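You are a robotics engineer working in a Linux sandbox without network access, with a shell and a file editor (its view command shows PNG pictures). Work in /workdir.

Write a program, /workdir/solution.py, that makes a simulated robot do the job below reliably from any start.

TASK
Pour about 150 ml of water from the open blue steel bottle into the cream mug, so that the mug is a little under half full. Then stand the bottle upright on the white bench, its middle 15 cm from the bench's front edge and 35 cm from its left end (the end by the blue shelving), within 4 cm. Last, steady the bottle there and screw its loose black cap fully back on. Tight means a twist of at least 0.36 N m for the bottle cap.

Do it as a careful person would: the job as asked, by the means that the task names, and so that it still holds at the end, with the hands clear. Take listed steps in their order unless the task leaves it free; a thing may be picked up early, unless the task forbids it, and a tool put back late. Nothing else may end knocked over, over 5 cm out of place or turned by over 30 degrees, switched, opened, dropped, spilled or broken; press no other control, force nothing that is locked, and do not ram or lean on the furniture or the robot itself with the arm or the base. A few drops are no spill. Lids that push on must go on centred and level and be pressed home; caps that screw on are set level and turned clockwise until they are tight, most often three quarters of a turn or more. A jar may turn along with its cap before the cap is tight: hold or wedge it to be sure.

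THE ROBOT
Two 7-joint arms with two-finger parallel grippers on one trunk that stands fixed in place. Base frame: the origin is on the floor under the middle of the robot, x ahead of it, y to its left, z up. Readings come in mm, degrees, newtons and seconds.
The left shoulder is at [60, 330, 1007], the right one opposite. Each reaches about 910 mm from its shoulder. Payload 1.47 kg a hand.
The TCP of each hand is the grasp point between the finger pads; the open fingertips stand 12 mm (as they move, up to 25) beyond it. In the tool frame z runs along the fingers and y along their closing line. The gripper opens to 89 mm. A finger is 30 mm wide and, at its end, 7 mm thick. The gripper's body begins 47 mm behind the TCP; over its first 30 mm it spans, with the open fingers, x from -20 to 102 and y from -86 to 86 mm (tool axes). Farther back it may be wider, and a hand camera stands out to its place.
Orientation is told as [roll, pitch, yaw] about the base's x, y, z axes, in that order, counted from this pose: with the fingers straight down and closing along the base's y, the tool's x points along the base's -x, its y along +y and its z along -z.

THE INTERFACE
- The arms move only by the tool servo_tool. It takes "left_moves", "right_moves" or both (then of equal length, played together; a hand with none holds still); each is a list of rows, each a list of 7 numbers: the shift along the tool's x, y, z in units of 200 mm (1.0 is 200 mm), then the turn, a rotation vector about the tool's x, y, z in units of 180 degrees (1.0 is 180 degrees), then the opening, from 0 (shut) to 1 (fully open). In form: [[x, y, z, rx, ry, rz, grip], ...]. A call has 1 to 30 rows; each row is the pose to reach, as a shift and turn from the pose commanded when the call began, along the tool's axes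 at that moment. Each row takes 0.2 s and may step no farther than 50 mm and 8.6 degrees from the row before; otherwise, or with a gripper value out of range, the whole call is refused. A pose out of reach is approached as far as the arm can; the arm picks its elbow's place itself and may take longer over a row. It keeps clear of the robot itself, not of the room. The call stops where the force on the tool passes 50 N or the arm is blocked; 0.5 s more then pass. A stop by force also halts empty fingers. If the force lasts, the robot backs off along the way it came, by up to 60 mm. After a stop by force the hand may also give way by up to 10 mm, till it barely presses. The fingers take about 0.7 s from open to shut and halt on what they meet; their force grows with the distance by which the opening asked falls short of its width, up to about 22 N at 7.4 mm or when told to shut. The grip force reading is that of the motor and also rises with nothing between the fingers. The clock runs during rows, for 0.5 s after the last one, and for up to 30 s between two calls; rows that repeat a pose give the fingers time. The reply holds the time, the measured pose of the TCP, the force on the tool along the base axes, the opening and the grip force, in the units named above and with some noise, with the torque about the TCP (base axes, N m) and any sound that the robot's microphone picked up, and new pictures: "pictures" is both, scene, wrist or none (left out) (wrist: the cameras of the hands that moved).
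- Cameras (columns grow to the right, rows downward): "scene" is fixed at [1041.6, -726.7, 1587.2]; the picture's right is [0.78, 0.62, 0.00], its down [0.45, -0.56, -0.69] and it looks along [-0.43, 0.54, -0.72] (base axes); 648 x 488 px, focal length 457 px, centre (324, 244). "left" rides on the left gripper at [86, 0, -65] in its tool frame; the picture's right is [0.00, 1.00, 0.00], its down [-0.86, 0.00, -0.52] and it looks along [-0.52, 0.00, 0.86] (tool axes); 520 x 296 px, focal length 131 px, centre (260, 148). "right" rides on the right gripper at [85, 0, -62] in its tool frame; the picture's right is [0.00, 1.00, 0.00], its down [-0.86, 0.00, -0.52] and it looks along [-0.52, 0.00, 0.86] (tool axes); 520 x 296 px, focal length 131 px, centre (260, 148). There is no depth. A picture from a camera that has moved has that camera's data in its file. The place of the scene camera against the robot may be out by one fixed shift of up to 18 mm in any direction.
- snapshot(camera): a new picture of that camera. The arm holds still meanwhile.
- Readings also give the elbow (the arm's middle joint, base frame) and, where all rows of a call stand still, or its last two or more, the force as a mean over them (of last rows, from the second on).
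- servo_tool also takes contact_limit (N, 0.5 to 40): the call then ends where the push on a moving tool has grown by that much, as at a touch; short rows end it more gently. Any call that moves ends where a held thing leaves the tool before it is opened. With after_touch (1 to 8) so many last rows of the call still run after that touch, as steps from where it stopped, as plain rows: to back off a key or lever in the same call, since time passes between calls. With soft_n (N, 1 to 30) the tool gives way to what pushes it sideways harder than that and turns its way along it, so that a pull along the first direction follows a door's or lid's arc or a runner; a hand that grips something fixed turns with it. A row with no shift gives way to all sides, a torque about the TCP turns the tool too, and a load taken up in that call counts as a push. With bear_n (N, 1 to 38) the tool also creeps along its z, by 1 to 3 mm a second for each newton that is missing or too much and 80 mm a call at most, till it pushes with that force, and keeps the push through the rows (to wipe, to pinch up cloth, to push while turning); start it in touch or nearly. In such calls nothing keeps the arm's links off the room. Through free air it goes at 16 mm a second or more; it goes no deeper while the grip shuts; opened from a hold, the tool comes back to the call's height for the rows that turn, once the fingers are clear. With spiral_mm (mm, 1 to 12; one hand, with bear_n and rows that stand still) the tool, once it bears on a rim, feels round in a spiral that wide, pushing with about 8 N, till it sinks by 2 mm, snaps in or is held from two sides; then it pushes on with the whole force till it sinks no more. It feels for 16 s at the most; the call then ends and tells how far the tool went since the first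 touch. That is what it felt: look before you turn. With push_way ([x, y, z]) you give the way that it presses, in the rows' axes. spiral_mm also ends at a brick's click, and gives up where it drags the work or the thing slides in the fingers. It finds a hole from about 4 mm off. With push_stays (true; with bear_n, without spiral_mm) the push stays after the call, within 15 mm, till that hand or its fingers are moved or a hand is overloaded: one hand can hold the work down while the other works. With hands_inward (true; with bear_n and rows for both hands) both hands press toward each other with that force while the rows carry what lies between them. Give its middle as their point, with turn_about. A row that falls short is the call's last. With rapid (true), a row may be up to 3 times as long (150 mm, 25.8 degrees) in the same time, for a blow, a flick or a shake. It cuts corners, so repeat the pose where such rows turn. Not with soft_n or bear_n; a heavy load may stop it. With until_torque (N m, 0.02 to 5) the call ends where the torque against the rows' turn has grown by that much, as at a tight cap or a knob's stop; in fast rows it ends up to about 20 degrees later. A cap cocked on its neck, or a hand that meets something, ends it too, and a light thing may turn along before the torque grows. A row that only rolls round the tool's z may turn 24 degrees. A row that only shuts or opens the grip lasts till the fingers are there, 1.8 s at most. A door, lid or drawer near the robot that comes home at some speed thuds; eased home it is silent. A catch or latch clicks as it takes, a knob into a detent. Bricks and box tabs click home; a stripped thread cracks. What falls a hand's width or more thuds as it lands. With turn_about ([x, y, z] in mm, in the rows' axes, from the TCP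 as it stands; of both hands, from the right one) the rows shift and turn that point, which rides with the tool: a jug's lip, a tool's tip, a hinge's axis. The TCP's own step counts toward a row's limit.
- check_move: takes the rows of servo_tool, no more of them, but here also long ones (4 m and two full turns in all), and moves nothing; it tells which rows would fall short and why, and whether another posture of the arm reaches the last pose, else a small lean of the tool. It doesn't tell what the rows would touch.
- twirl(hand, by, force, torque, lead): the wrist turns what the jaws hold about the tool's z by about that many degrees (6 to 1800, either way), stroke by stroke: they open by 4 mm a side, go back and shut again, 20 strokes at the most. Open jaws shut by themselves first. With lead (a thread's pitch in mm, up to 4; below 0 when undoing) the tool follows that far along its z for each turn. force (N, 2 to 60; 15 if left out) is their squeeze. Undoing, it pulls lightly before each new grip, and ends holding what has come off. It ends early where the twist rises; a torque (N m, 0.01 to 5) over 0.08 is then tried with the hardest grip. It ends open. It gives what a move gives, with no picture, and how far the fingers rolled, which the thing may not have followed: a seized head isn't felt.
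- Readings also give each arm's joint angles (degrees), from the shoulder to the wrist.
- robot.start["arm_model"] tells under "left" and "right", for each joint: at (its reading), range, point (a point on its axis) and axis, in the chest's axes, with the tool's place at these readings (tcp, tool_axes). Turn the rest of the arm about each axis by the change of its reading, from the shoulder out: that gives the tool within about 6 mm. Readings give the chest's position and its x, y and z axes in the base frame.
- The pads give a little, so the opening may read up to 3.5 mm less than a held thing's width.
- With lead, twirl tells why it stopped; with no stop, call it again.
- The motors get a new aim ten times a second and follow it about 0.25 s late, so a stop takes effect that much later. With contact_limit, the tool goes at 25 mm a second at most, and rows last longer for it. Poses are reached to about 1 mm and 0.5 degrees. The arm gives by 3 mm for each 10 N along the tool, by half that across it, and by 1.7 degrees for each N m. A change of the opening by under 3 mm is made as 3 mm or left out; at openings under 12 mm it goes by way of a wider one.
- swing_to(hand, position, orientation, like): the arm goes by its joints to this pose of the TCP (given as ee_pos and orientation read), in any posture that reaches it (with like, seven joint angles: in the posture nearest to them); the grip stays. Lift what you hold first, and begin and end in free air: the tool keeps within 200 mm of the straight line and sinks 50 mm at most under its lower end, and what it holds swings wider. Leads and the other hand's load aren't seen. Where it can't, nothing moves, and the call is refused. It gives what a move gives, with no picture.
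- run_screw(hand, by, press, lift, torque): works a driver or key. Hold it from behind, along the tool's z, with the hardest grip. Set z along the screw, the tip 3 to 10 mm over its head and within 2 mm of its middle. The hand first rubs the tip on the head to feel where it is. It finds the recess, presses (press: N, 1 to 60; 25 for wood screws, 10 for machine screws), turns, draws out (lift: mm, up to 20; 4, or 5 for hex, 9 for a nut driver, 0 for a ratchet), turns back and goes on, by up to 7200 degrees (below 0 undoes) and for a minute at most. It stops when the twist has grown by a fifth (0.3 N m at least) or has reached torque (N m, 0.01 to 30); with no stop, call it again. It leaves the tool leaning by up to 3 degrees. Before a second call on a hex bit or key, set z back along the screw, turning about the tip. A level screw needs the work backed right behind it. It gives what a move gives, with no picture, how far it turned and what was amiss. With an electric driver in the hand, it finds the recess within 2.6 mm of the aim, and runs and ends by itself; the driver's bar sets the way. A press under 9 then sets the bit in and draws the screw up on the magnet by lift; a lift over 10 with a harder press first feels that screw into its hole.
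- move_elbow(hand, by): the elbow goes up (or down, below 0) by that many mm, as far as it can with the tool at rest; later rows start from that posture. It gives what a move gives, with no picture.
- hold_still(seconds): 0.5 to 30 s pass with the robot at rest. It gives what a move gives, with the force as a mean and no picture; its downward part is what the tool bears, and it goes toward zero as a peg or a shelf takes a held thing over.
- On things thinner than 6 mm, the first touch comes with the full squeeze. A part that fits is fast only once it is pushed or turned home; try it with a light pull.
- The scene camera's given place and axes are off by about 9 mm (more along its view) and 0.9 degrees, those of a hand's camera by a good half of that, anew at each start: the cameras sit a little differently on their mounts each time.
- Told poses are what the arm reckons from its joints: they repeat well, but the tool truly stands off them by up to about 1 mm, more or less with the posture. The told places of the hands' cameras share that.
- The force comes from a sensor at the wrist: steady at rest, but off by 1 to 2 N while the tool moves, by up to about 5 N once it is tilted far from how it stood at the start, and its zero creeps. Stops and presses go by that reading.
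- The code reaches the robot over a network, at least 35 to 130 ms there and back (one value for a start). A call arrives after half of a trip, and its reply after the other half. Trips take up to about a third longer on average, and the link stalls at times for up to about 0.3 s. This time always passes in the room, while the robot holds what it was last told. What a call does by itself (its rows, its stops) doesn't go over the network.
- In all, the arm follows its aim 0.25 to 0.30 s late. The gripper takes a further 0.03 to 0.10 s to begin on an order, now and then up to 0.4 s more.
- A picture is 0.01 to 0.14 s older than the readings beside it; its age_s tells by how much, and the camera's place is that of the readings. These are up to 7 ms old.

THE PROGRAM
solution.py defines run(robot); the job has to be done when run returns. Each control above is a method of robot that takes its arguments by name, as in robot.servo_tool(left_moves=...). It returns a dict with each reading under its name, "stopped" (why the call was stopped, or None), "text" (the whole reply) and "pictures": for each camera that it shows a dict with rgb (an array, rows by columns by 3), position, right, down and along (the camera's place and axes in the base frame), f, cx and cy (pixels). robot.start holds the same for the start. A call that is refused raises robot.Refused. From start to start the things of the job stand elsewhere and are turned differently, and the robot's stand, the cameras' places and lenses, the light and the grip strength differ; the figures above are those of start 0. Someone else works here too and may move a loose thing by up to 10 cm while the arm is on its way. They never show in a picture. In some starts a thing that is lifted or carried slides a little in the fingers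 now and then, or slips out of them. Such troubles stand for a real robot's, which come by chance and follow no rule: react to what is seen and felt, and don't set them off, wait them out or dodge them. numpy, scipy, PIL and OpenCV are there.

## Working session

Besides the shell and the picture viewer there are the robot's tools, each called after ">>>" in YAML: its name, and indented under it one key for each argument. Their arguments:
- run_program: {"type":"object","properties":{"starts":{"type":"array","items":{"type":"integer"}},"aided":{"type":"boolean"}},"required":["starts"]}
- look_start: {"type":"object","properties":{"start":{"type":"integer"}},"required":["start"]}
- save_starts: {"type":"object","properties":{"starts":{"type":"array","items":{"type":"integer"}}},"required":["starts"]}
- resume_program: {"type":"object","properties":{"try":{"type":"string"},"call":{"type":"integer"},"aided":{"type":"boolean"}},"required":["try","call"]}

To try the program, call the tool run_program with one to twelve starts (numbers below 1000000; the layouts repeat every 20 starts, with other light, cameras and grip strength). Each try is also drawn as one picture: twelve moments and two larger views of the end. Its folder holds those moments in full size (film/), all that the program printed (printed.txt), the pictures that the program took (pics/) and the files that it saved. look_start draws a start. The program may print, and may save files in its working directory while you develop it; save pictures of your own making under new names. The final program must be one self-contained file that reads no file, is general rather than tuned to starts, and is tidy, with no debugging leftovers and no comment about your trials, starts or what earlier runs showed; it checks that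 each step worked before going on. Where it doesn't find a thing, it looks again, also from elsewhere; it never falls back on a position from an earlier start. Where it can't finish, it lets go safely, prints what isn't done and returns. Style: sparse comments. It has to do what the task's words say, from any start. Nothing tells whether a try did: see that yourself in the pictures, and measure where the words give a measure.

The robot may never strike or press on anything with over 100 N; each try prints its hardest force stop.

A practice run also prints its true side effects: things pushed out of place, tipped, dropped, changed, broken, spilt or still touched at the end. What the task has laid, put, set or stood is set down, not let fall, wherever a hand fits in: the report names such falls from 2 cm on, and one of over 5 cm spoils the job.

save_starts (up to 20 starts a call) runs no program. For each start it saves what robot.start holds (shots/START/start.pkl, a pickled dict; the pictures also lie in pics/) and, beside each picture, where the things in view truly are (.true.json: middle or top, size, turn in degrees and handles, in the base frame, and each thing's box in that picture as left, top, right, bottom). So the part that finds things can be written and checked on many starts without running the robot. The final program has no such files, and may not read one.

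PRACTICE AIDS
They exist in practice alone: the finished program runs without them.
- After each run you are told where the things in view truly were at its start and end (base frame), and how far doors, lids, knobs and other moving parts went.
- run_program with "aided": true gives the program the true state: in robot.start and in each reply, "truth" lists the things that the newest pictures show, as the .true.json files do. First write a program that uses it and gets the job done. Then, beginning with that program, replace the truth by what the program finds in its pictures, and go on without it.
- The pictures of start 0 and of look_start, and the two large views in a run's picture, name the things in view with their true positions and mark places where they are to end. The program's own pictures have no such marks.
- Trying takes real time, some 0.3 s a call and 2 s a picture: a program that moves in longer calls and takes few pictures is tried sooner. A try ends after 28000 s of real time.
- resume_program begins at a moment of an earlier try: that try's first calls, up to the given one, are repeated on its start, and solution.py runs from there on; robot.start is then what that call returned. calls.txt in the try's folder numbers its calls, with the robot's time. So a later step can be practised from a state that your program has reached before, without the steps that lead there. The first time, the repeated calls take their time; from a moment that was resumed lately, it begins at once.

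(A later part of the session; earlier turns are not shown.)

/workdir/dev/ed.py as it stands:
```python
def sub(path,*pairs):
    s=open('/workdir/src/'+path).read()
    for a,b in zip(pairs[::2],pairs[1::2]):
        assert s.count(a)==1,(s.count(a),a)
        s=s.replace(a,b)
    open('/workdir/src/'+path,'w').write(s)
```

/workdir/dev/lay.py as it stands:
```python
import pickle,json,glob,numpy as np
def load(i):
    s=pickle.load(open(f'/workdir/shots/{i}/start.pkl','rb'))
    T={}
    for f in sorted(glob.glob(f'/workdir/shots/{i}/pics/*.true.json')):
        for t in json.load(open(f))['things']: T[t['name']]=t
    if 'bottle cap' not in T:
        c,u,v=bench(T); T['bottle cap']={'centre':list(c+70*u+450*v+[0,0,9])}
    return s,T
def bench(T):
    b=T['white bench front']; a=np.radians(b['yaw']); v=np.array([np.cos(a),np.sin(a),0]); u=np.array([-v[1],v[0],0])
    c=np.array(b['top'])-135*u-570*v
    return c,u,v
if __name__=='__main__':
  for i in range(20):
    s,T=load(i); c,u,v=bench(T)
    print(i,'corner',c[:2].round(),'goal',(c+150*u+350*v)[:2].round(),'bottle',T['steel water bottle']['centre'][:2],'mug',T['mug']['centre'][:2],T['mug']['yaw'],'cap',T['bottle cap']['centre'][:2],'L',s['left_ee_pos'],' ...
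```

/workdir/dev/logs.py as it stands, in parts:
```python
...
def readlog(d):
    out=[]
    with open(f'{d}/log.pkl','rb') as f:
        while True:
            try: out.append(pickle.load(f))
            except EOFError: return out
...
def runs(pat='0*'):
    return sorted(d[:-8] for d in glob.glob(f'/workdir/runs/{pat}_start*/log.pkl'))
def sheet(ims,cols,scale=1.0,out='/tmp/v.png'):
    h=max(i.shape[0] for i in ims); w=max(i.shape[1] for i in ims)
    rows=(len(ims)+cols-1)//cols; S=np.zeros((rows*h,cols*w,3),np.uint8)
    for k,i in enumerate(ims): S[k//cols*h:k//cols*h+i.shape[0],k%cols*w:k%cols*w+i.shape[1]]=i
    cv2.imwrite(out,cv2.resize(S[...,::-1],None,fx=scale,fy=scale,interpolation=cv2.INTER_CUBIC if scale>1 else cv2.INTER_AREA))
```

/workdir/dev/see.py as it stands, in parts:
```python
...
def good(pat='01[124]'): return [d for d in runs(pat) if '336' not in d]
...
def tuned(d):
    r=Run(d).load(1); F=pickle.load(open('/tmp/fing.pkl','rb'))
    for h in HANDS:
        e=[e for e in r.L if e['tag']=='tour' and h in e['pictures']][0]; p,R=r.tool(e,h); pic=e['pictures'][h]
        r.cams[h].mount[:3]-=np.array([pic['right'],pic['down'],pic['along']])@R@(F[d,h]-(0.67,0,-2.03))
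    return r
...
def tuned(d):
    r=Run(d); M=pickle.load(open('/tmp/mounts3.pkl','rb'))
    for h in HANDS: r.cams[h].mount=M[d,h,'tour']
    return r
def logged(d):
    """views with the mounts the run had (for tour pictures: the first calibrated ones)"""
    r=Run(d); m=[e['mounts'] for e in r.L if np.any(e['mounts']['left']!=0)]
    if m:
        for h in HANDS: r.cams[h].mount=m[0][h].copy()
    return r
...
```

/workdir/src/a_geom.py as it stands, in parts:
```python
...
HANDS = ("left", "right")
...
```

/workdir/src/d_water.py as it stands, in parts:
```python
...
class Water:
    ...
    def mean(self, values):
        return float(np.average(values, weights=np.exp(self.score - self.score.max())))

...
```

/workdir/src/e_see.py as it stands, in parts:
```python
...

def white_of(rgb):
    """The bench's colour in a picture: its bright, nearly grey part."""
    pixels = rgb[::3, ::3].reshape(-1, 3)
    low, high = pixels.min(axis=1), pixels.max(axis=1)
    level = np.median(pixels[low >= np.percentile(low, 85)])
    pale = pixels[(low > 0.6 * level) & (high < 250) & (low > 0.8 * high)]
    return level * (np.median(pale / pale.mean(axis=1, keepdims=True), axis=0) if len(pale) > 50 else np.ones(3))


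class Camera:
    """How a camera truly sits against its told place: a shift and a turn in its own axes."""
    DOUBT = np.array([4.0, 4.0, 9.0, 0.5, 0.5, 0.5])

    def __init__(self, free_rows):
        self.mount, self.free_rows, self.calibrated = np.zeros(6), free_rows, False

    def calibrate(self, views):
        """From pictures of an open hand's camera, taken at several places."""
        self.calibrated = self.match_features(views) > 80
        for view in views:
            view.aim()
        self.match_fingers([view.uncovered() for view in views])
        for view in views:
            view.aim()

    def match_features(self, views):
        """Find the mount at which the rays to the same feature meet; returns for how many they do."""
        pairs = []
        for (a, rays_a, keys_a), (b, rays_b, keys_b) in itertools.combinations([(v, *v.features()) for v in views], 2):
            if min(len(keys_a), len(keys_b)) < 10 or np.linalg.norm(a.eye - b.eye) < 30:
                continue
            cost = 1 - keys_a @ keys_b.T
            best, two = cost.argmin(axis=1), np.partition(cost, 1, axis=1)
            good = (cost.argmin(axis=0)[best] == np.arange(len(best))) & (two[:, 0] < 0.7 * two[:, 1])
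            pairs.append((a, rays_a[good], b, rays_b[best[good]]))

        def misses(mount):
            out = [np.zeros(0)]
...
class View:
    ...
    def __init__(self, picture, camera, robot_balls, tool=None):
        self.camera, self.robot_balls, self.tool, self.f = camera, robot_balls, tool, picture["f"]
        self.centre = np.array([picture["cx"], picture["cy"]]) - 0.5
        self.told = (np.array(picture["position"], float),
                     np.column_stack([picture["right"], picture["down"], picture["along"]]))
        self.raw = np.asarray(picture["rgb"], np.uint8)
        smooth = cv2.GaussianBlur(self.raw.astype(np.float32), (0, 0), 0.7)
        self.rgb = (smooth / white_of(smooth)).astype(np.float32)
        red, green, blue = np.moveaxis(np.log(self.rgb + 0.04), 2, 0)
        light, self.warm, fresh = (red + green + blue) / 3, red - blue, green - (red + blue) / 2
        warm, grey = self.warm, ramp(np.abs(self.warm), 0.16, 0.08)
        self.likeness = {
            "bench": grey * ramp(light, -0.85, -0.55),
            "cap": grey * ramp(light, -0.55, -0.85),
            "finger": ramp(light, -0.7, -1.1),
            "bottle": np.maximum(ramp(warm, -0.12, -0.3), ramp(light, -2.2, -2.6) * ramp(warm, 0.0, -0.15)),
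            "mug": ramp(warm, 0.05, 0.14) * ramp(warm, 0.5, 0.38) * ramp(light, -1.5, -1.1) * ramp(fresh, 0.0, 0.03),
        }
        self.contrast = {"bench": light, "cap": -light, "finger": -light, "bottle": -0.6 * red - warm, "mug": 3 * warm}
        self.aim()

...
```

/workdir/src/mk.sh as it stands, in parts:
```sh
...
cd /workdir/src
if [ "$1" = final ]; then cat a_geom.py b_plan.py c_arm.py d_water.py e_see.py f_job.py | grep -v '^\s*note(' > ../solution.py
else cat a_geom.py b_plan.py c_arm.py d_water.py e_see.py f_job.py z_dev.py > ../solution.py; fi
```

```bash
cd /workdir; cat src/c_arm.py src/d_water.py; cat dev/see.py dev/logs.py
```

```text
# ---------------------------------------------------------------- the arms

class Link:
    """The robot, and its newest readings."""

    def __init__(self, robot):
        self.robot, self.last = robot, robot.start

    def call(self, name, **arguments):
        try:
            reply = getattr(self.robot, name)(**arguments)
        except self.robot.Refused as refusal:
            raise Setback(f"{name} was refused: {refusal}") from None
        self.last = {**self.last, **reply}
        return reply


class Arm:
    def __init__(self, link, hand):
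        self.link, self.hand, self.opening, self.holds = link, hand, 1.0, None
        start = link.robot.start
        self.kin = Kinematics(start["arm_model"][hand], np.array(start["chest position"], float))
        self.shoulder = self.kin.point[0]
        self.home = self.shoulder + (300, 120 * np.sign(self.shoulder[1]), 170)
        self.ahead = float(bearing(self.p - self.shoulder))

    def reading(self, name):
        return np.array(self.link.last[f"{self.hand}_{name}"], float)

    @property
    def p(self):
        return self.reading("ee_pos")

    @property
    def R(self):
        return from_rpy(self.reading("orientation"))

    @property
    def gap(self):
        return float(self.reading("finger_gap"))

    @property
    def low(self):
        return self.p[2] < HOVER_Z - 20

    def routes(self):
        return Routes(self.kin, self.reading("joint angles"))

    def balls(self, q=None):
        p, R, links = self.kin.links((self.reading("joint angles") if q is None else q)[None])
        return np.vstack([links[0], carried(hand_balls(self.gap), p[0], R[0])])

    def servo(self, poses, **options):
        p0, R0 = self.p, self.R
        rows = [[*(R0.T @ (p - p0) / 200).tolist(), *(logrot(R0.T @ R) / np.pi).tolist(), self.opening]
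                for p, R in poses]
        return self.link.call("servo_tool", **{self.hand + "_moves": rows}, **options)

    def follow(self, poses):
        for first in range(0, len(poses), 30):
            stopped = self.servo(poses[first:first + 30])["stopped"]
            if stopped:
                raise Setback(f"the {self.hand} arm was stopped: {stopped}")
        p, R = poses[-1]
        if np.linalg.norm(self.p - p) > 8 or np.linalg.norm(logrot(R.T @ self.R)) > 0.07:
            raise Setback(f"the {self.hand} arm fell short")

    def line(self, p, R, mm, deg):
        """Rows along a straight way that start and end gently."""
        p0, R0 = self.p, self.R
        spin = logrot(R0.T @ R)
        count = math.ceil(1.3 * max(np.linalg.norm(p - p0) / mm, np.degrees(np.linalg.norm(spin)) / deg, 0.1))
        t = np.arange(1, count + 1) / count
        return [(p0 + s * (p - p0), R0 @ rotvec(s * spin)) for s in t - 0.3 * np.sin(2 * np.pi * t) / (2 * np.pi)]

    def move(self, p, R=None, mm=30.0, deg=6.0):
        self.follow(self.line(p, self.R if R is None else R, mm, deg))

    def touch(self, p, limit):
        """Go toward p till something is met; tells whether it was."""
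        p0, R = self.p, self.R
        count = int(np.clip(np.linalg.norm(p - p0) / 2, 1, 30))
        poses = [(p0 + (p - p0) * (i + 1) / count, R) for i in range(count)]
        return bool(self.servo(poses, contact_limit=limit)["stopped"])

    def grip(self, opening):
        self.opening = opening
        self.servo([(self.p, self.R)] * 2)

    def swing(self, posture):
        """To a posture along the straight way in the joints, in short swings; a refused stage is left out."""
        start = self.reading("joint angles")
        count = math.ceil((np.abs(posture - start).max() - 4) / 40)
        for stage in range(1, count + 1):
            q = start + (posture - start) * stage / count
            p, R, _, _ = self.kin.forward(q[None])
            try:
                reply = self.link.call("swing_to", hand=self.hand, position=p[0].tolist(),
                                       orientation=to_rpy(R[0]), like=q.tolist())
            except Setback:
                if stage == count:
                    raise
                continue
            if reply["stopped"]:
                raise Setback(f"the {self.hand} arm was stopped: {reply['stopped']}")

    def weigh(self, seconds=0.5):
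        """The downward load on the tool in N, with the sensor's offset."""
        return -self.link.call("hold_still", seconds=seconds)[self.hand + "_mean force"][2]


# ---------------------------------------------------------------- the water

class Water:
    """How much has left the bottle, from weighings and from the flow that its shape allows at each tilt.

    Each hypothesis is a first fill and a flow factor. The force sensor's zero creeps, jumps a
    little with each move and depends on the tilt; a Kalman filter follows that under every hypothesis.
    """
    EMPTY_N, N_PER_ML = 1.6, 0.00981
    FLOW = 0.40                  # ml/s at 1 mm of head over the lip
    CREEP, JUMP, SLOPE, BEND, NOISE = 0.015, 0.12, 0.02, 0.0003, 0.025
    HEADS = np.arange(0.0, 36.0)

    def __init__(self, weight, time):
        fill, factor = np.meshgrid(np.arange(-150.0, 151.0, 2.0), np.linspace(-0.5, 0.5, 7))
        self.score = -0.5 * ((fill / 40) ** 2 + (factor / 0.25) ** 2).ravel()
        self.fill = (fill.ravel() + (weight - self.EMPTY_N) / self.N_PER_ML).clip(0)
        self.rate = self.FLOW * np.exp(factor.ravel())
        self.level, self.time = self.fill.copy(), time
        self.offsets = np.zeros((len(self.fill), 4))
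        self.offsets[:, 0] = -self.N_PER_ML * self.level
        self.cov = np.diag([10.0, self.JUMP, self.SLOPE, self.BEND]) ** 2

    @classmethod
    def holds(cls, tilt, heads):
        """The volume in the bottle when the water stands so many mm over its lip."""
        z = np.arange(4.0, BOTTLE_H, 2.0)
        radius = np.interp(z, (150, 188), (34.0, LIP_R))
        s, c = math.sin(math.radians(tilt)), math.cos(math.radians(tilt))
        x = np.clip((np.asarray(heads)[..., None] - LIP_R * s + (BOTTLE_H - z) * c) / s / radius, -1, 1)
        return np.sum(radius ** 2 * (np.pi / 2 + np.arcsin(x) + x * np.sqrt(1 - x * x)), axis=-1) / 500

    def flow(self, tilt):
        return self.rate * np.interp(self.level, self.holds(tilt, self.HEADS), self.HEADS) ** 1.5

    def run(self, until, tilt, to_tilt=None):
        """Let the water run up to a time, at a steady or evenly changing tilt."""
        span = max(until - self.time, 0.0)
        count = max(1, math.ceil(span / 0.1))
        for share in (np.arange(count) + 0.5) / count:
            now = tilt if to_tilt is None else tilt + share * (to_tilt - tilt)
            self.level = (self.level - self.flow(max(now, 5.0)) * span / count).clip(0)
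        self.time += span
        self.cov[0, 0] += self.CREEP ** 2 * span

    def moved(self):
        self.offsets[:, 1] = self.cov[1] = self.cov[:, 1] = 0
        self.cov[1, 1] = self.JUMP ** 2

    def weighed(self, load, tilt):
        terms = np.array([1, 1, tilt - 75, (tilt - 75) ** 2])
        miss = load - self.N_PER_ML * self.level - self.offsets @ terms
        spread = terms @ self.cov @ terms + self.NOISE ** 2
        gain = self.cov @ terms / spread
        self.score -= 5 * np.log1p(miss ** 2 / spread / 9)
        self.offsets += miss[:, None] * gain
        self.cov -= np.outer(gain, gain) * spread

    def mean(self, values):
        return float(np.average(values, weights=np.exp(self.score - self.score.max())))

    @property
    def poured(self):
        return self.mean(self.fill - self.level)

    def tilt_for(self, flow, caution):
        """The tilt that gives this flow, should there be caution deviations more water than thought."""
        level = self.mean(self.level)
        level += caution * math.sqrt(self.mean((self.level - level) ** 2))
        head = (flow / self.mean(self.rate)) ** (2 / 3)
        tilts = np.arange(116.0, 40.0, -2.0)
        return float(np.interp(level, [self.holds(t, head) for t in tilts], tilts))

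import sys,time,os
from logs import *
import lay
def note(*a): NOTES.append(a)
NOTES=[]
for f in ('a_geom','b_plan','e_see'): exec(open(f'/workdir/src/{f}.py').read())
np.set_printoptions(precision=2,suppress=True,linewidth=200)
NAMES={"bottle": "steel water bottle", "mug": "mug", "cap": "bottle cap"}
class Run:
    def __init__(s,d):
        s.d=d; s.L=readlog(d); st=s.L[0]['state']; s.name=d.split('/')[-1]
        s.kin={h:Kinematics(st['arm_model'][h],np.array(st['chest position'],float)) for h in HANDS}
        s.cams={h:Camera(1 if h=='scene' else 0.84) for h in HANDS+('scene',)}
    def tool(s,e,h): return np.array(e['state'][h+'_ee_pos']),from_rpy(e['state'][h+'_orientation'])
    def balls(s,e):
        out=[]
        for h in HANDS:
            p,R,links=s.kin[h].links(np.array(e['state'][h+'_joint angles'],float)[None])
            out+=[links[0],carried(hand_balls(e['state'][h+'_finger_gap']),*s.tool(e,h))]
        return np.vstack(out)
    def views(s,tags,hand=None):
        out=[]
        for e in s.L:
            if e['tag'] in tags:
                for h,p in e['pictures'].items():
                    if h==hand or (hand is None and h!='scene'):
                        v=View(p,s.cams[h],s.balls(e),None if h=='scene' else s.tool(e,h)); v.e=e; v.hand=h; out.append(v)
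        return out
    def load(s,which=0):
        M=pickle.load(open('/tmp/mounts2.pkl','rb'))
        for h in HANDS:
            if (s.d,h) in M: s.cams[h].mount=M[s.d,h][which]
        return s
def good(pat='01[124]'): return [d for d in runs(pat) if '336' not in d]
def true_foot(e,n):
    t=e['known'][NAMES[n]]; c=np.array(t['centre'],float)
    if n=='mug': c=c-19*heading(t['yaw'])
    return at_height(c,760)
def true_bench(r):
    c,u,v=lay.bench(r.L[11]['known']); return Bench(c,float(bearing(u)))
def tuned(d):
    r=Run(d).load(1); F=pickle.load(open('/tmp/fing.pkl','rb'))
    for h in HANDS:
        e=[e for e in r.L if e['tag']=='tour' and h in e['pictures']][0]; p,R=r.tool(e,h); pic=e['pictures'][h]
        r.cams[h].mount[:3]-=np.array([pic['right'],pic['down'],pic['along']])@R@(F[d,h]-(0.67,0,-2.03))
    return r
def draw(v,sh,f,reach=2,sc=2,im=None):
    im=cv2.resize(((v.raw/255.)**0.7*255).astype(np.uint8),None,fx=sc,fy=sc,interpolation=cv2.INTER_CUBIC) if im is None else im
    P,N,L=sh.outline((v.eye-f.foot)@f.frame,14); k=L>0.02; P,N=P[k]@f.frame.T+f.foot,N[k]@f.frame.T
    o,c,mm,vis=edges(v,sh.name,P,N,reach)
    for a,b,cc,s in zip(v.project(P)[0],v.project(P+o[:,None]*N)[0],c,vis):
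        if np.abs(a).max()>2000: continue
        cv2.circle(im,tuple(((a+.5)*sc-.5).round().astype(int).tolist()),1,(255,0,0) if s else (120,120,120),-1)
        if s and cc>0.3: cv2.circle(im,tuple(((b+.5)*sc-.5).round().astype(int).tolist()),1,(0,255,0),-1)
    return im
def tuned(d):
    r=Run(d); M=pickle.load(open('/tmp/mounts3.pkl','rb'))
    for h in HANDS: r.cams[h].mount=M[d,h,'tour']
    return r
def logged(d):
    """views with the mounts the run had (for tour pictures: the first calibrated ones)"""
    r=Run(d); m=[e['mounts'] for e in r.L if np.any(e['mounts']['left']!=0)]
    if m:
        for h in HANDS: r.cams[h].mount=m[0][h].copy()
    return r
def gray3(x): return np.repeat((np.clip(x,0,1)*255).astype(np.uint8)[...,None],3,2)
import pickle
def readlog(d):
    out=[]
    with open(f'{d}/log.pkl','rb') as f:
        while True:
            try: out.append(pickle.load(f))
            except EOFError: return out
import glob,numpy as np,cv2
def runs(pat='0*'):
    return sorted(d[:-8] for d in glob.glob(f'/workdir/runs/{pat}_start*/log.pkl'))
def sheet(ims,cols,scale=1.0,out='/tmp/v.png'):
    h=max(i.shape[0] for i in ims); w=max(i.shape[1] for i in ims)
    rows=(len(ims)+cols-1)//cols; S=np.zeros((rows*h,cols*w,3),np.uint8)
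    for k,i in enumerate(ims): S[k//cols*h:k//cols*h+i.shape[0],k%cols*w:k%cols*w+i.shape[1]]=i
    cv2.imwrite(out,cv2.resize(S[...,::-1],None,fx=scale,fy=scale,interpolation=cv2.INTER_CUBIC if scale>1 else cv2.INTER_AREA))
```

```bash
cd /workdir/dev; cat > w1.py <<'EOF'
from see import *
ims=[]
for d in runs('019'):
    r=logged(d)
    for h in HANDS:
        es=[e for e in r.L if e['tag']=='survey' and h in e['pictures']]
        im=np.asarray(es[2]['pictures'][h]['rgb']).copy()
        cv2.putText(im,r.name[9:]+h[0],(5,20),0,0.7,(255,0,0),2)
        ims.append(im)
sheet(ims,4,0.75)
EOF
python3 w1.py; cat q4.py | head -50
```

```text
from see import *
for d in runs('019')+good()[:6]:
    r=logged(d) if '019' in d else tuned(d)
    if '019' in d:
        l=[x for x in open(d+'/notes.txt') if x.startswith('bench')][0].replace('[',' ').replace(']',' ').split(); b=Bench(np.array(l[1:4],float),float(l[4]))
    else: b=true_bench(r)
    P=b.point(*np.meshgrid(np.arange(20,250,10.),np.arange(20,1100,10.))).reshape(-1,3)
    for h in HANDS:
        out=[]
        for e in r.L:
            if h in e['pictures']:
                pic=e['pictures'][h]; A=np.column_stack([pic['right'],pic['down'],pic['along']]); q=(P-pic['position'])@A; px=q[:,:2]/np.maximum(q[:,2:],1)*pic['f']+(260,148)
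                ok=(q[:,2]>20)&(px[:,0]>2)&(px[:,0]<517)&(px[:,1]>2)&(px[:,1]<200)
                if ok.sum()<150: continue
                c=pic['rgb'][px[ok,1].astype(int),px[ok,0].astype(int)].astype(float); c=c[c.sum(1)>np.percentile(c.sum(1),50)]; c=np.median(c,0)
                out.append([c[1],100*np.log(c[0]/c[1]),100*np.log(c[2]/c[1])])
        out=np.array(out); print(r.name,h[0],len(out),np.percentile(out[:,0],(0,50,100)).round(),np.percentile(out[:,1],(0,50,100)).round(),np.percentile(out[:,2],(0,50,100)).round())
```

View /tmp/v.png

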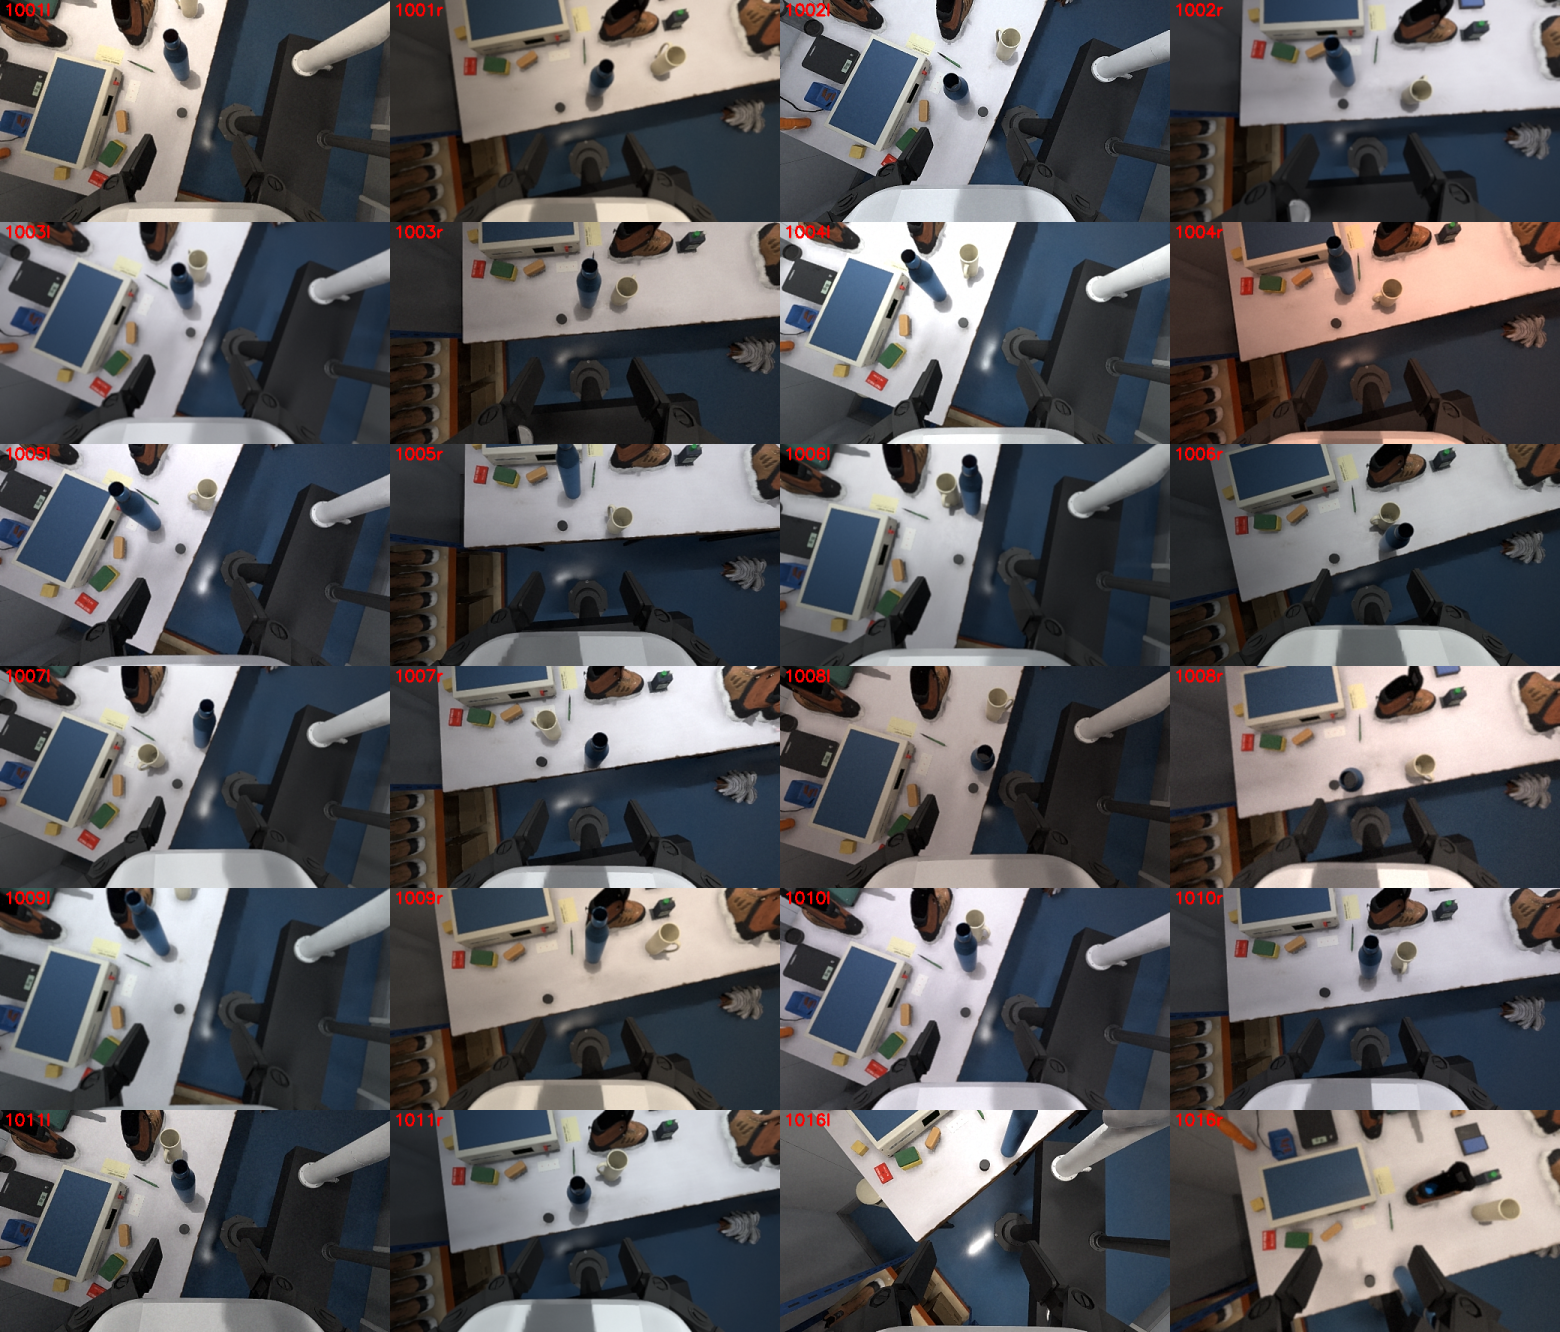

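```bash
cd /workdir/dev; PYTHONPATH=/workdir/dev python3 - <<'EOF'
from ed import sub
sub('e_see.py','''def white_of(rgb):
    """The bench's colour in a picture: its bright, nearly grey part."""
    pixels = rgb[::3, ::3].reshape(-1, 3)
    low, high = pixels.min(axis=1), pixels.max(axis=1)
    level = np.median(pixels[low >= np.percentile(low, 85)])
    pale = pixels[(low > 0.6 * level) & (high < 250) & (low > 0.8 * high)]
    return level * (np.median(pale / pale.mean(axis=1, keepdims=True), axis=0) if len(pale) > 50 else np.ones(3))


class Camera:
    """How a camera truly sits against its told place: a shift and a turn in its own axes."""
    DOUBT = np.array([4.0, 4.0, 9.0, 0.5, 0.5, 0.5])

    def __init__(self, free_rows):
        self.mount, self.free_rows, self.calibrated = np.zeros(6), free_rows, False
''','''class Camera:
    """A camera's colour cast, and how it truly sits against its told place: a shift and a turn in its own axes."""
    DOUBT = np.array([4.0, 4.0, 9.0, 0.5, 0.5, 0.5])

    def __init__(self, free_rows):
        self.mount, self.free_rows, self.calibrated, self.casts = np.zeros(6), free_rows, False, []

    def balance(self, rgb):
        """The picture with the bench, its commonest bright colour, as 1 in all channels."""
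        pixels = rgb[::3, ::3].reshape(-1, 3)
        clean = pixels[pixels.max(axis=1) < 250] + 1
        pale = np.log(clean[clean.min(axis=1) >= 0.6 * np.percentile(clean.min(axis=1), 95)])
        pale -= pale.mean(axis=1, keepdims=True)
        tint = np.median(pale, axis=0)
        for width in (0.06, 0.04, 0.03):
            tint = np.average(pale, axis=0, weights=1 / (1 + np.sum((pale - tint) ** 2, axis=1) / width ** 2) ** 3)
        self.casts.append(np.exp(tint))
        cast = np.median(self.casts, axis=0)
        rgb = np.minimum(rgb / cast, 255 / cast.max())
        return (rgb / np.percentile(rgb.min(axis=2), 92)).astype(np.float32)
''','''        smooth = cv2.GaussianBlur(self.raw.astype(np.float32), (0, 0), 0.7)
        self.rgb = (smooth / white_of(smooth)).astype(np.float32)
''','''        self.rgb = camera.balance(cv2.GaussianBlur(self.raw.astype(np.float32), (0, 0), 0.7))
''')
EOF
cat ed.py; cat > w2.py <<'EOF'
from see import *
for d in runs('019')+good():
    r=logged(d) if '019' in d else tuned(d)
    for h in HANDS+('scene',):
        c=Camera(1)
        for e in r.L:
            if h in e['pictures']: c.balance(cv2.GaussianBlur(np.asarray(e['pictures'][h]['rgb'],np.float32),(0,0),0.7))
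        if not c.casts: continue
        L=100*np.log(c.casts); o=np.c_[L[:,0]-L[:,1],L[:,2]-L[:,1]]; m=np.median(o,0)
        print(r.name,h[0],len(o),m.round(),'first',(o[0]-m).round(),'range',(o-m).min(0).round(),(o-m).max(0).round())
EOF
python3 w2.py | awk 'NR<=60'
```

```text
def sub(path,*pairs):
    s=open('/workdir/src/'+path).read()
    for a,b in zip(pairs[::2],pairs[1::2]):
        assert s.count(a)==1,(s.count(a),a)
        s=s.replace(a,b)
    open('/workdir/src/'+path,'w').write(s)
019_start1001 l 30 [ 7. -6.] first [-0.  0.] range [-0. -0.] [0. 0.]
019_start1001 r 42 [ 8. -8.] first [-0.  0.] range [-2. -1.] [1. 1.]
019_start1001 s 10 [ 7. -8.] first [-0. -0.] range [-0. -0.] [0. 0.]
019_start1002 l 23 [-1.  4.] first [-0. -0.] range [-1. -1.] [0. 1.]
019_start1002 r 12 [1. 3.] first [-0. -0.] range [-1. -0.] [0. 0.]
019_start1002 s 7 [ 9. -3.] first [0. 0.] range [-0. -0.] [0. 0.]
019_start1003 l 22 [1. 4.] first [-0. -0.] range [-1. -0.] [0. 0.]
019_start1003 r 12 [ 5. -2.] first [-0. -0.] range [-1. -1.] [0. 0.]
019_start1003 s 6 [1. 3.] first [0. 0.] range [-0. -0.] [0. 0.]
019_start1004 l 72 [-0.  1.] first [-0.  0.] range [-0. -0.] [0. 0.]
019_start1004 r 72 [ 27. -12.] first [-0.  1.] range [-4. -1.] [0. 3.]
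019_start1005 l 23 [1. 4.] first [-0. -1.] range [-1. -1.] [0. 0.]
019_start1005 r 12 [0. 3.] first [ 0. -0.] range [-1. -1.] [0. 0.]
019_start1005 s 7 [-0.  2.] first [0. 0.] range [-0. -0.] [0. 0.]
019_start1006 l 22 [-1.  2.] first [ 0. -0.] range [-1. -1.] [0. 0.]
019_start1006 r 12 [-1.  1.] first [0. 0.] range [-1. -0.] [0. 0.]
019_start1006 s 6 [2. 1.] first [0. 0.] range [-0. -0.] [0. 0.]
019_start1007 l 22 [0. 2.] first [ 0. -0.] range [-1. -1.] [1. 1.]
019_start1007 r 11 [0. 2.] first [-0.  0.] range [-2. -0.] [1. 1.]
019_start1007 s 6 [1. 3.] first [0. 0.] range [-0. -0.] [0. 0.]
019_start1008 l 31 [ 9. -3.] first [-1.  0.] range [-2. -1.] [1. 1.]
019_start1008 r 18 [ 9. -3.] first [-0.  0.] range [-1. -0.] [0. 0.]
019_start1008 s 7 [-2.  3.] first [0. 0.] range [-0. -0.] [0. 0.]
019_start1009 l 11 [-2.  3.] first [0. 0.] range [-0. -0.] [0. 0.]
019_start1009 r 26 [ 7. -7.] first [0. 0.] range [-2. -1.] [0. 1.]
019_start1009 s 9 [1. 1.] first [-0. -0.] range [-0. -0.] [0. 0.]
019_start1010 l 22 [3. 5.] first [ 0. -0.] range [-1. -2.] [0. 1.]
019_start1010 r 12 [2. 5.] first [-0.  0.] range [-1. -0.] [0. 0.]
019_start1010 s 6 [3. 3.] first [0. 0.] range [-0. -0.] [0. 0.]
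019_start1011 l 22 [2. 0.] first [0. 0.] range [-1. -1.] [1. 0.]
019_start1011 r 11 [-2.  3.] first [0. 0.] range [-1. -0.] [0. 0.]
019_start1011 s 6 [ 4. -0.] first [0. 0.] range [-0. -0.] [0. 0.]
019_start1016 l 11 [ 2. -1.] first [-1.  1.] range [-2. -1.] [1. 1.]
019_start1016 r 27 [ 8. -5.] first [0. 0.] range [-1. -0.] [1. 1.]
019_start1016 s 10 [ 7. -5.] first [ 0. -0.] range [-0. -0.] [0. 0.]
011_start0 l 28 [ 4. -0.] first [ 0. -0.] range [-1. -0.] [0. 0.]
011_start0 r 16 [3. 1.] first [-0. -0.] range [-1. -1.] [0. 0.]
011_start0 s 3 [0. 1.] first [0. 0.] range [-0. -0.] [0. 0.]
011_start1 l 15 [ 7. -1.] first [-1.  0.] range [-1. -0.] [0. 0.]
011_start1 r 29 [ 6. -2.] first [ 1. -0.] range [-2. -1.] [1. 2.]
011_start1 s 3 [-0.  3.] first [0. 0.] range [-0. -0.] [0. 0.]
012_start10 l 28 [5. 1.] first [-0.  0.] range [-1. -0.] [1. 1.]
012_start10 r 16 [2. 2.] first [ 0. -0.] range [-43.  -0.] [ 1. 32.]
012_start10 s 3 [0. 4.] first [0. 0.] range [-0. -0.] [0. 0.]
012_start11 l 28 [1. 6.] first [-1.  0.] range [-2. -1.] [0. 1.]
012_start11 r 16 [-2.  7.] first [ 0. -2.] range [-1. -2.] [0. 0.]
012_start11 s 3 [-2.  6.] first [0. 0.] range [-0. -0.] [0. 0.]
012_start12 l 25 [-2.  4.] first [-0.  0.] range [-3. -0.] [0. 1.]
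012_start12 r 6 [1. 1.] first [0. 0.] range [-0. -0.] [0. 0.]
012_start12 s 3 [0. 1.] first [0. 0.] range [-0. -0.] [0. 0.]
012_start13 l 28 [-4.  9.] first [0. 0.] range [-2. -1.] [1. 1.]
012_start13 r 16 [6. 3.] first [-0. -0.] range [-1. -1.] [0. 0.]
012_start13 s 3 [-2.  9.] first [0. 0.] range [-0. -0.] [0. 0.]
012_start2 l 28 [7. 1.] first [0. 0.] range [-3. -1.] [1. 1.]
012_start2 r 16 [6. 1.] first [-0. -0.] range [-2. -1.] [0. 0.]
012_start2 s 3 [2. 1.] first [0. 0.] range [-0. -0.] [0. 0.]
012_start3 l 25 [1. 0.] first [ 0. -0.] range [-1. -1.] [0. 0.]
012_start3 r 6 [1. 3.] first [0. 0.] range [-0. -0.] [0. 0.]
012_start3 s 3 [3. 0.] first [-0. -0.] range [-0. -0.] [0. 0.]
012_start4 l 28 [5. 1.] first [ 1. -1.] range [-3. -1.] [1. 1.]
```

```bash
cd /workdir/dev; cat q1.py q2.py q3.py | head -90; python3 - <<'EOF'
from see import *
import collections
for pat in ('01[124]','019'):
    c=collections.Counter()
    for d in runs(pat):
        for e in readlog(d): c[e['tag'],tuple(e['pictures'])[0]=='scene']+=1
    print(c)
EOF
cat ../runs/019_start1001/notes.txt | head -70
```

```text
from see import *
import collections
print(tool_axes(30.,0.)-turn(UP,30-bearing(Hold.FRAME.T[:,2]))@Hold.FRAME.T)
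S=collections.defaultdict(list); M={}
for d in good():
  for mode,tags in (('tour',('start','tour')),('more',('start','tour','hover'))):
    r=Run(d); b=true_bench(r); t0=time.time()
    for h in HANDS: r.cams[h].calibrate(r.views(tags,h)); M[d,h,mode]=r.cams[h].mount.copy()
    S['time'].append([time.time()-t0,NOTES[-1][2],NOTES[-2][2]])
    for v in r.views(('cap 265','cap 130','cap 65')):
        p,R=v.tool; t=b.point(70.,450.); f=find_thing(SHAPES['cap'],[v],b,t); S[mode,v.e['tag']].append(np.r_[R.T@(f.foot-t),f.score,f.support])
    for v in r.views(('approach 55',)):
        p,R=v.tool; t=true_foot(v.e,'bottle'); f=find_thing(SHAPES['bottle'],[v],b,t); S[mode,v.e['tag']].append(np.r_[R.T@(f.foot-t),f.score,f.support])
    for v in r.views(('held','tilted')):
        p,R=v.tool; t=v.e['known'][NAMES['bottle']]; c=R.T@(np.array(t['centre'])-p)-106.5*X
        f=held_bottle(v); S[mode,v.e['tag']].append(np.r_[f.grip_foot-c,f.score,f.support,f.lean])
for k,a in S.items(): print(k,len(a),np.mean(a,0),np.std(a,0),np.min(a,0),np.max(a,0))
pickle.dump(M,open('/tmp/mounts3.pkl','wb'))
from see import *
import collections
print(np.abs(tool_axes(210.,180.)-turn(UP,30-bearing(Hold.FRAME.T[:,2]))@Hold.FRAME.T).max())
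S=collections.defaultdict(list)
for d in good():
    r=tuned(d); b=true_bench(r)
    for v in r.views(('held','tilted')):
        p,R=v.tool; t=v.e['known'][NAMES['bottle']]; c=R.T@(np.array(t['centre'])-p)-106.5*X
        f=held_bottle(v)
        if abs(f.grip_foot[0]-c[0])>2.5: print(r.name,v.e['tag'],c,f.grip_foot,f.x,f.score,f.support,[x['name'] for x in v.e['truth']].count(NAMES['bottle']),v.e['state']['time'])
    ref={}
    for v in r.views(('start','survey','done'),'scene'):
        P={n:true_foot(v.e if v.e['tag']!='start' else r.L[11],n) for n in NAMES}
        if v.e['tag']=='done': P.pop('cap')
        for n in P:
            w=v.behind(np.vstack([SHAPES[m].balls(P[m]) for m in P if m!=n]))
            f=find_thing(SHAPES[n],[w],b,P[n]); e=(f.foot-P[n])[:2]
            if v.e['tag']=='survey': ref[n]=e
            if f.found and np.linalg.norm(e)<70: S[v.e['tag'],n].append(np.r_[e-(ref.get(n,0) if v.e['tag']=='done' else 0),f.score,f.support,f.seen])
            else: print(r.name,v.e['tag'],n,f.found,e,round(f.score,2),round(f.support,2),round(f.seen,2))
for k,a in S.items(): print(k,len(a),np.mean(a,0),np.std(a,0),np.min(a,0),np.max(a,0))
from see import *
ims=[]
r=logged('/workdir/runs/019_start1001'); V=r.views(('grip_bottle',)); v=V[4]; ims+=[v.raw,gray3(v.likeness['bottle'])]
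V=r.views(('check_hold',)); v=V[1]; ims+=[v.raw]
r=logged('/workdir/runs/019_start1004'); V=r.views(('survey',))
for v in (V[2],V[8]): ims+=[v.raw,gray3(v.likeness['bench']),gray3(v.likeness['mug'])]
r=logged('/workdir/runs/019_start1008'); V=r.views(('take_cap',)); v=V[2]; ims+=[v.raw,gray3(v.likeness['cap']),gray3(v.likeness['bench'])]
sheet(ims,3)
Counter({('tour', False): 250, ('held', False): 100, ('tilted', False): 75, ('cap held', False): 50, ('hover', False): 46, ('approach 85', False): 46, ('approach 55', False): 46, ('approach 28', False): 46, ('approach 0', False): 46, ('start', True): 26, ('survey', True): 25, ('stood', False): 25, ('cap 265', False): 25, ('cap 130', False): 25, ('cap 65', False): 25, ('cap 26', False): 25, ('steadied', False): 21, ('neck', False): 21, ('neck over', False): 21, ('neck over side', False): 21, ('seated side', False): 21, ('tight side', False): 21, ('capped', False): 21, ('done', False): 21, ('done', True): 21, ('recover', True): 4})
Counter({('survey', False): 336, ('grip_bottle', False): 88, ('watch', True): 80, ('check_hold', False): 71, ('take_cap', False): 43, ('set_bottle_down', False): 11, ('seat_cap', False): 10, ('screw_cap', False): 10, ('peek', False): 9})
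tour left 5
tour right 5
fingers [ 1.24 -0.86  0.47] 51 [ 0.01 -4.23 -2.76 -0.44  0.05 -0.39]
fingers [-0.72  0.66 -1.89] 39 [-0.05 -0.85 -5.34 -0.11  0.2   0.07]
bench [499.71 500.89 760.  ] 0.05 99 [0.26 0.25 0.03]
   find bottle 12 [ 619.2  -124.45  759.43] 46 76 1118 True
   find mug 12 [ 665.75 -428.99  759.75] 63 67 787 True
   find cap 12 [569.19  50.46 759.88] 92 100 1200 True
   find mug 1 [ 646.02 -417.56  759.99] 41 45 100 True
   find cap 1 [552.97  60.53 760.01] 79 100 100 True
   costs [('right', 0.52)]
take right 0.52 65.17 [  49.39    1.48  -60.82  127.56   99.39   80.31 -128.93]
   find mug 1 [ 661.33 -427.57  759.99] 43 46 100 True
   find cap 1 [569.2   50.46 760.01] 79 100 100 True
   find bottle 1 [ 620.3  -119.24  759.89] 33 74 66 True
   find bottle 1 [ 618.64 -123.22  760.  ] 76 91 100 True
   find bottle 1 [ 618.35 -123.33  760.36] 72 77 95 True
   find bottle 1 [ 618.4  -123.76  760.33] 64 67 82 True
weight 4.83 [5.08, 5.14, 5.01] 0.25
   held [-117.35   -0.     -0.19] 0.17 59 73 True 74.0
to mug 0.27 1.0 42.61 [ 572.13 -326.92  912.35]
   held [-153.78    0.     -2.55] 2.58 27 66 False 74.0
SETBACK the bottle is not where the fingers took it 82.8
to stand 0.13 56.19 [ 595.44 -223.86  912.35]
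down [ 597.04 -223.06  781.95] 87.2
   find bottle 1 [ 598.66 -219.02  759.92] 75 94 100 True
tour left 5
tour right 5
bench [499.61 501.83 760.  ] 0.05 100 [0.26 0.26 0.03]
   find bottle 12 [ 599.24 -222.25  759.56] 50 80 989 True
   find mug 12 [ 664.67 -428.27  759.74] 65 69 530 True
   find cap 12 [569.19  50.24 759.93] 89 100 1100 True
   find mug 1 [ 661.99 -427.45  759.99] 42 42 100 True
   find cap 1 [569.2   50.44 760.01] 79 100 100 True
   costs [('right', 0.47)]
take right 0.47 56.29 [  43.74  -14.79  -62.79  135.16   89.6    69.83 -130.  ]
   find mug 1 [ 659.72 -428.01  760.  ] 40 44 100 True
   find cap 1 [569.22  50.44 760.01] 79 100 100 True
   find bottle 1 [ 600.21 -216.6   759.9 ] 29 72 67 False
SETBACK the bottle is not in sight 148.0
tour left 5
tour right 5
bench [499.81 501.54 760.  ] 0.04 100 [0.26 0.24 0.03]
   find bottle 12 [ 599.53 -222.77  759.3 ] 51 81 956 True
   find mug 12 [ 664.86 -428.11  759.82] 67 67 479 True
   find cap 12 [569.28  50.26 759.9 ] 89 100 1100 True
   find mug 1 [ 662.32 -427.51  759.99] 40 45 100 True
   find cap 1 [569.21  50.43 760.01] 79 100 100 True
   costs [('right', 0.55)]
take right 0.55 56.23 [  47.55  -16.91  -65.79  135.14   88.43   67.64 -129.97]
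   find mug 1 [ 660.07 -427.89  760.  ] 42 44 100 True
   find cap 1 [569.22  50.43 760.01] 79 100 100 True
   find bottle 1 [ 599.73 -216.94  759.9 ] 30 75 67 False
SETBACK the bottle is not in sight 204.0
tour left 5
tour right 5
bench [499.57 501.5  760.  ] 0.05 100 [0.26 0.25 0.03]
   find bottle 12 [ 599.35 -222.72  759.44] 51 81 957 True
   find mug 12 [ 664.67 -427.96  759.85] 66 64 471 True
   find cap 12 [569.08  50.14 759.91] 89 100 1100 True
   find mug 1 [ 661.98 -427.4   759.99] 41 44 100 True
   find cap 1 [569.22  50.44 760.01] 79 100 100 True
   costs [('right', 0.55)]
take right 0.55 56.24 [  47.56  -16.99  -65.78  135.17   88.38   67.58 -129.97]
   find mug 1 [ 659.73 -427.91  760.  ] 40 45 100 True
   find cap 1 [569.22  50.44 760.01] 80 100 100 True
   find bottle 1 [ 600.03 -216.18  759.91] 29 73 69 False
SETBACK the bottle is not in sight 260.0
tour left 5
tour right 5
```

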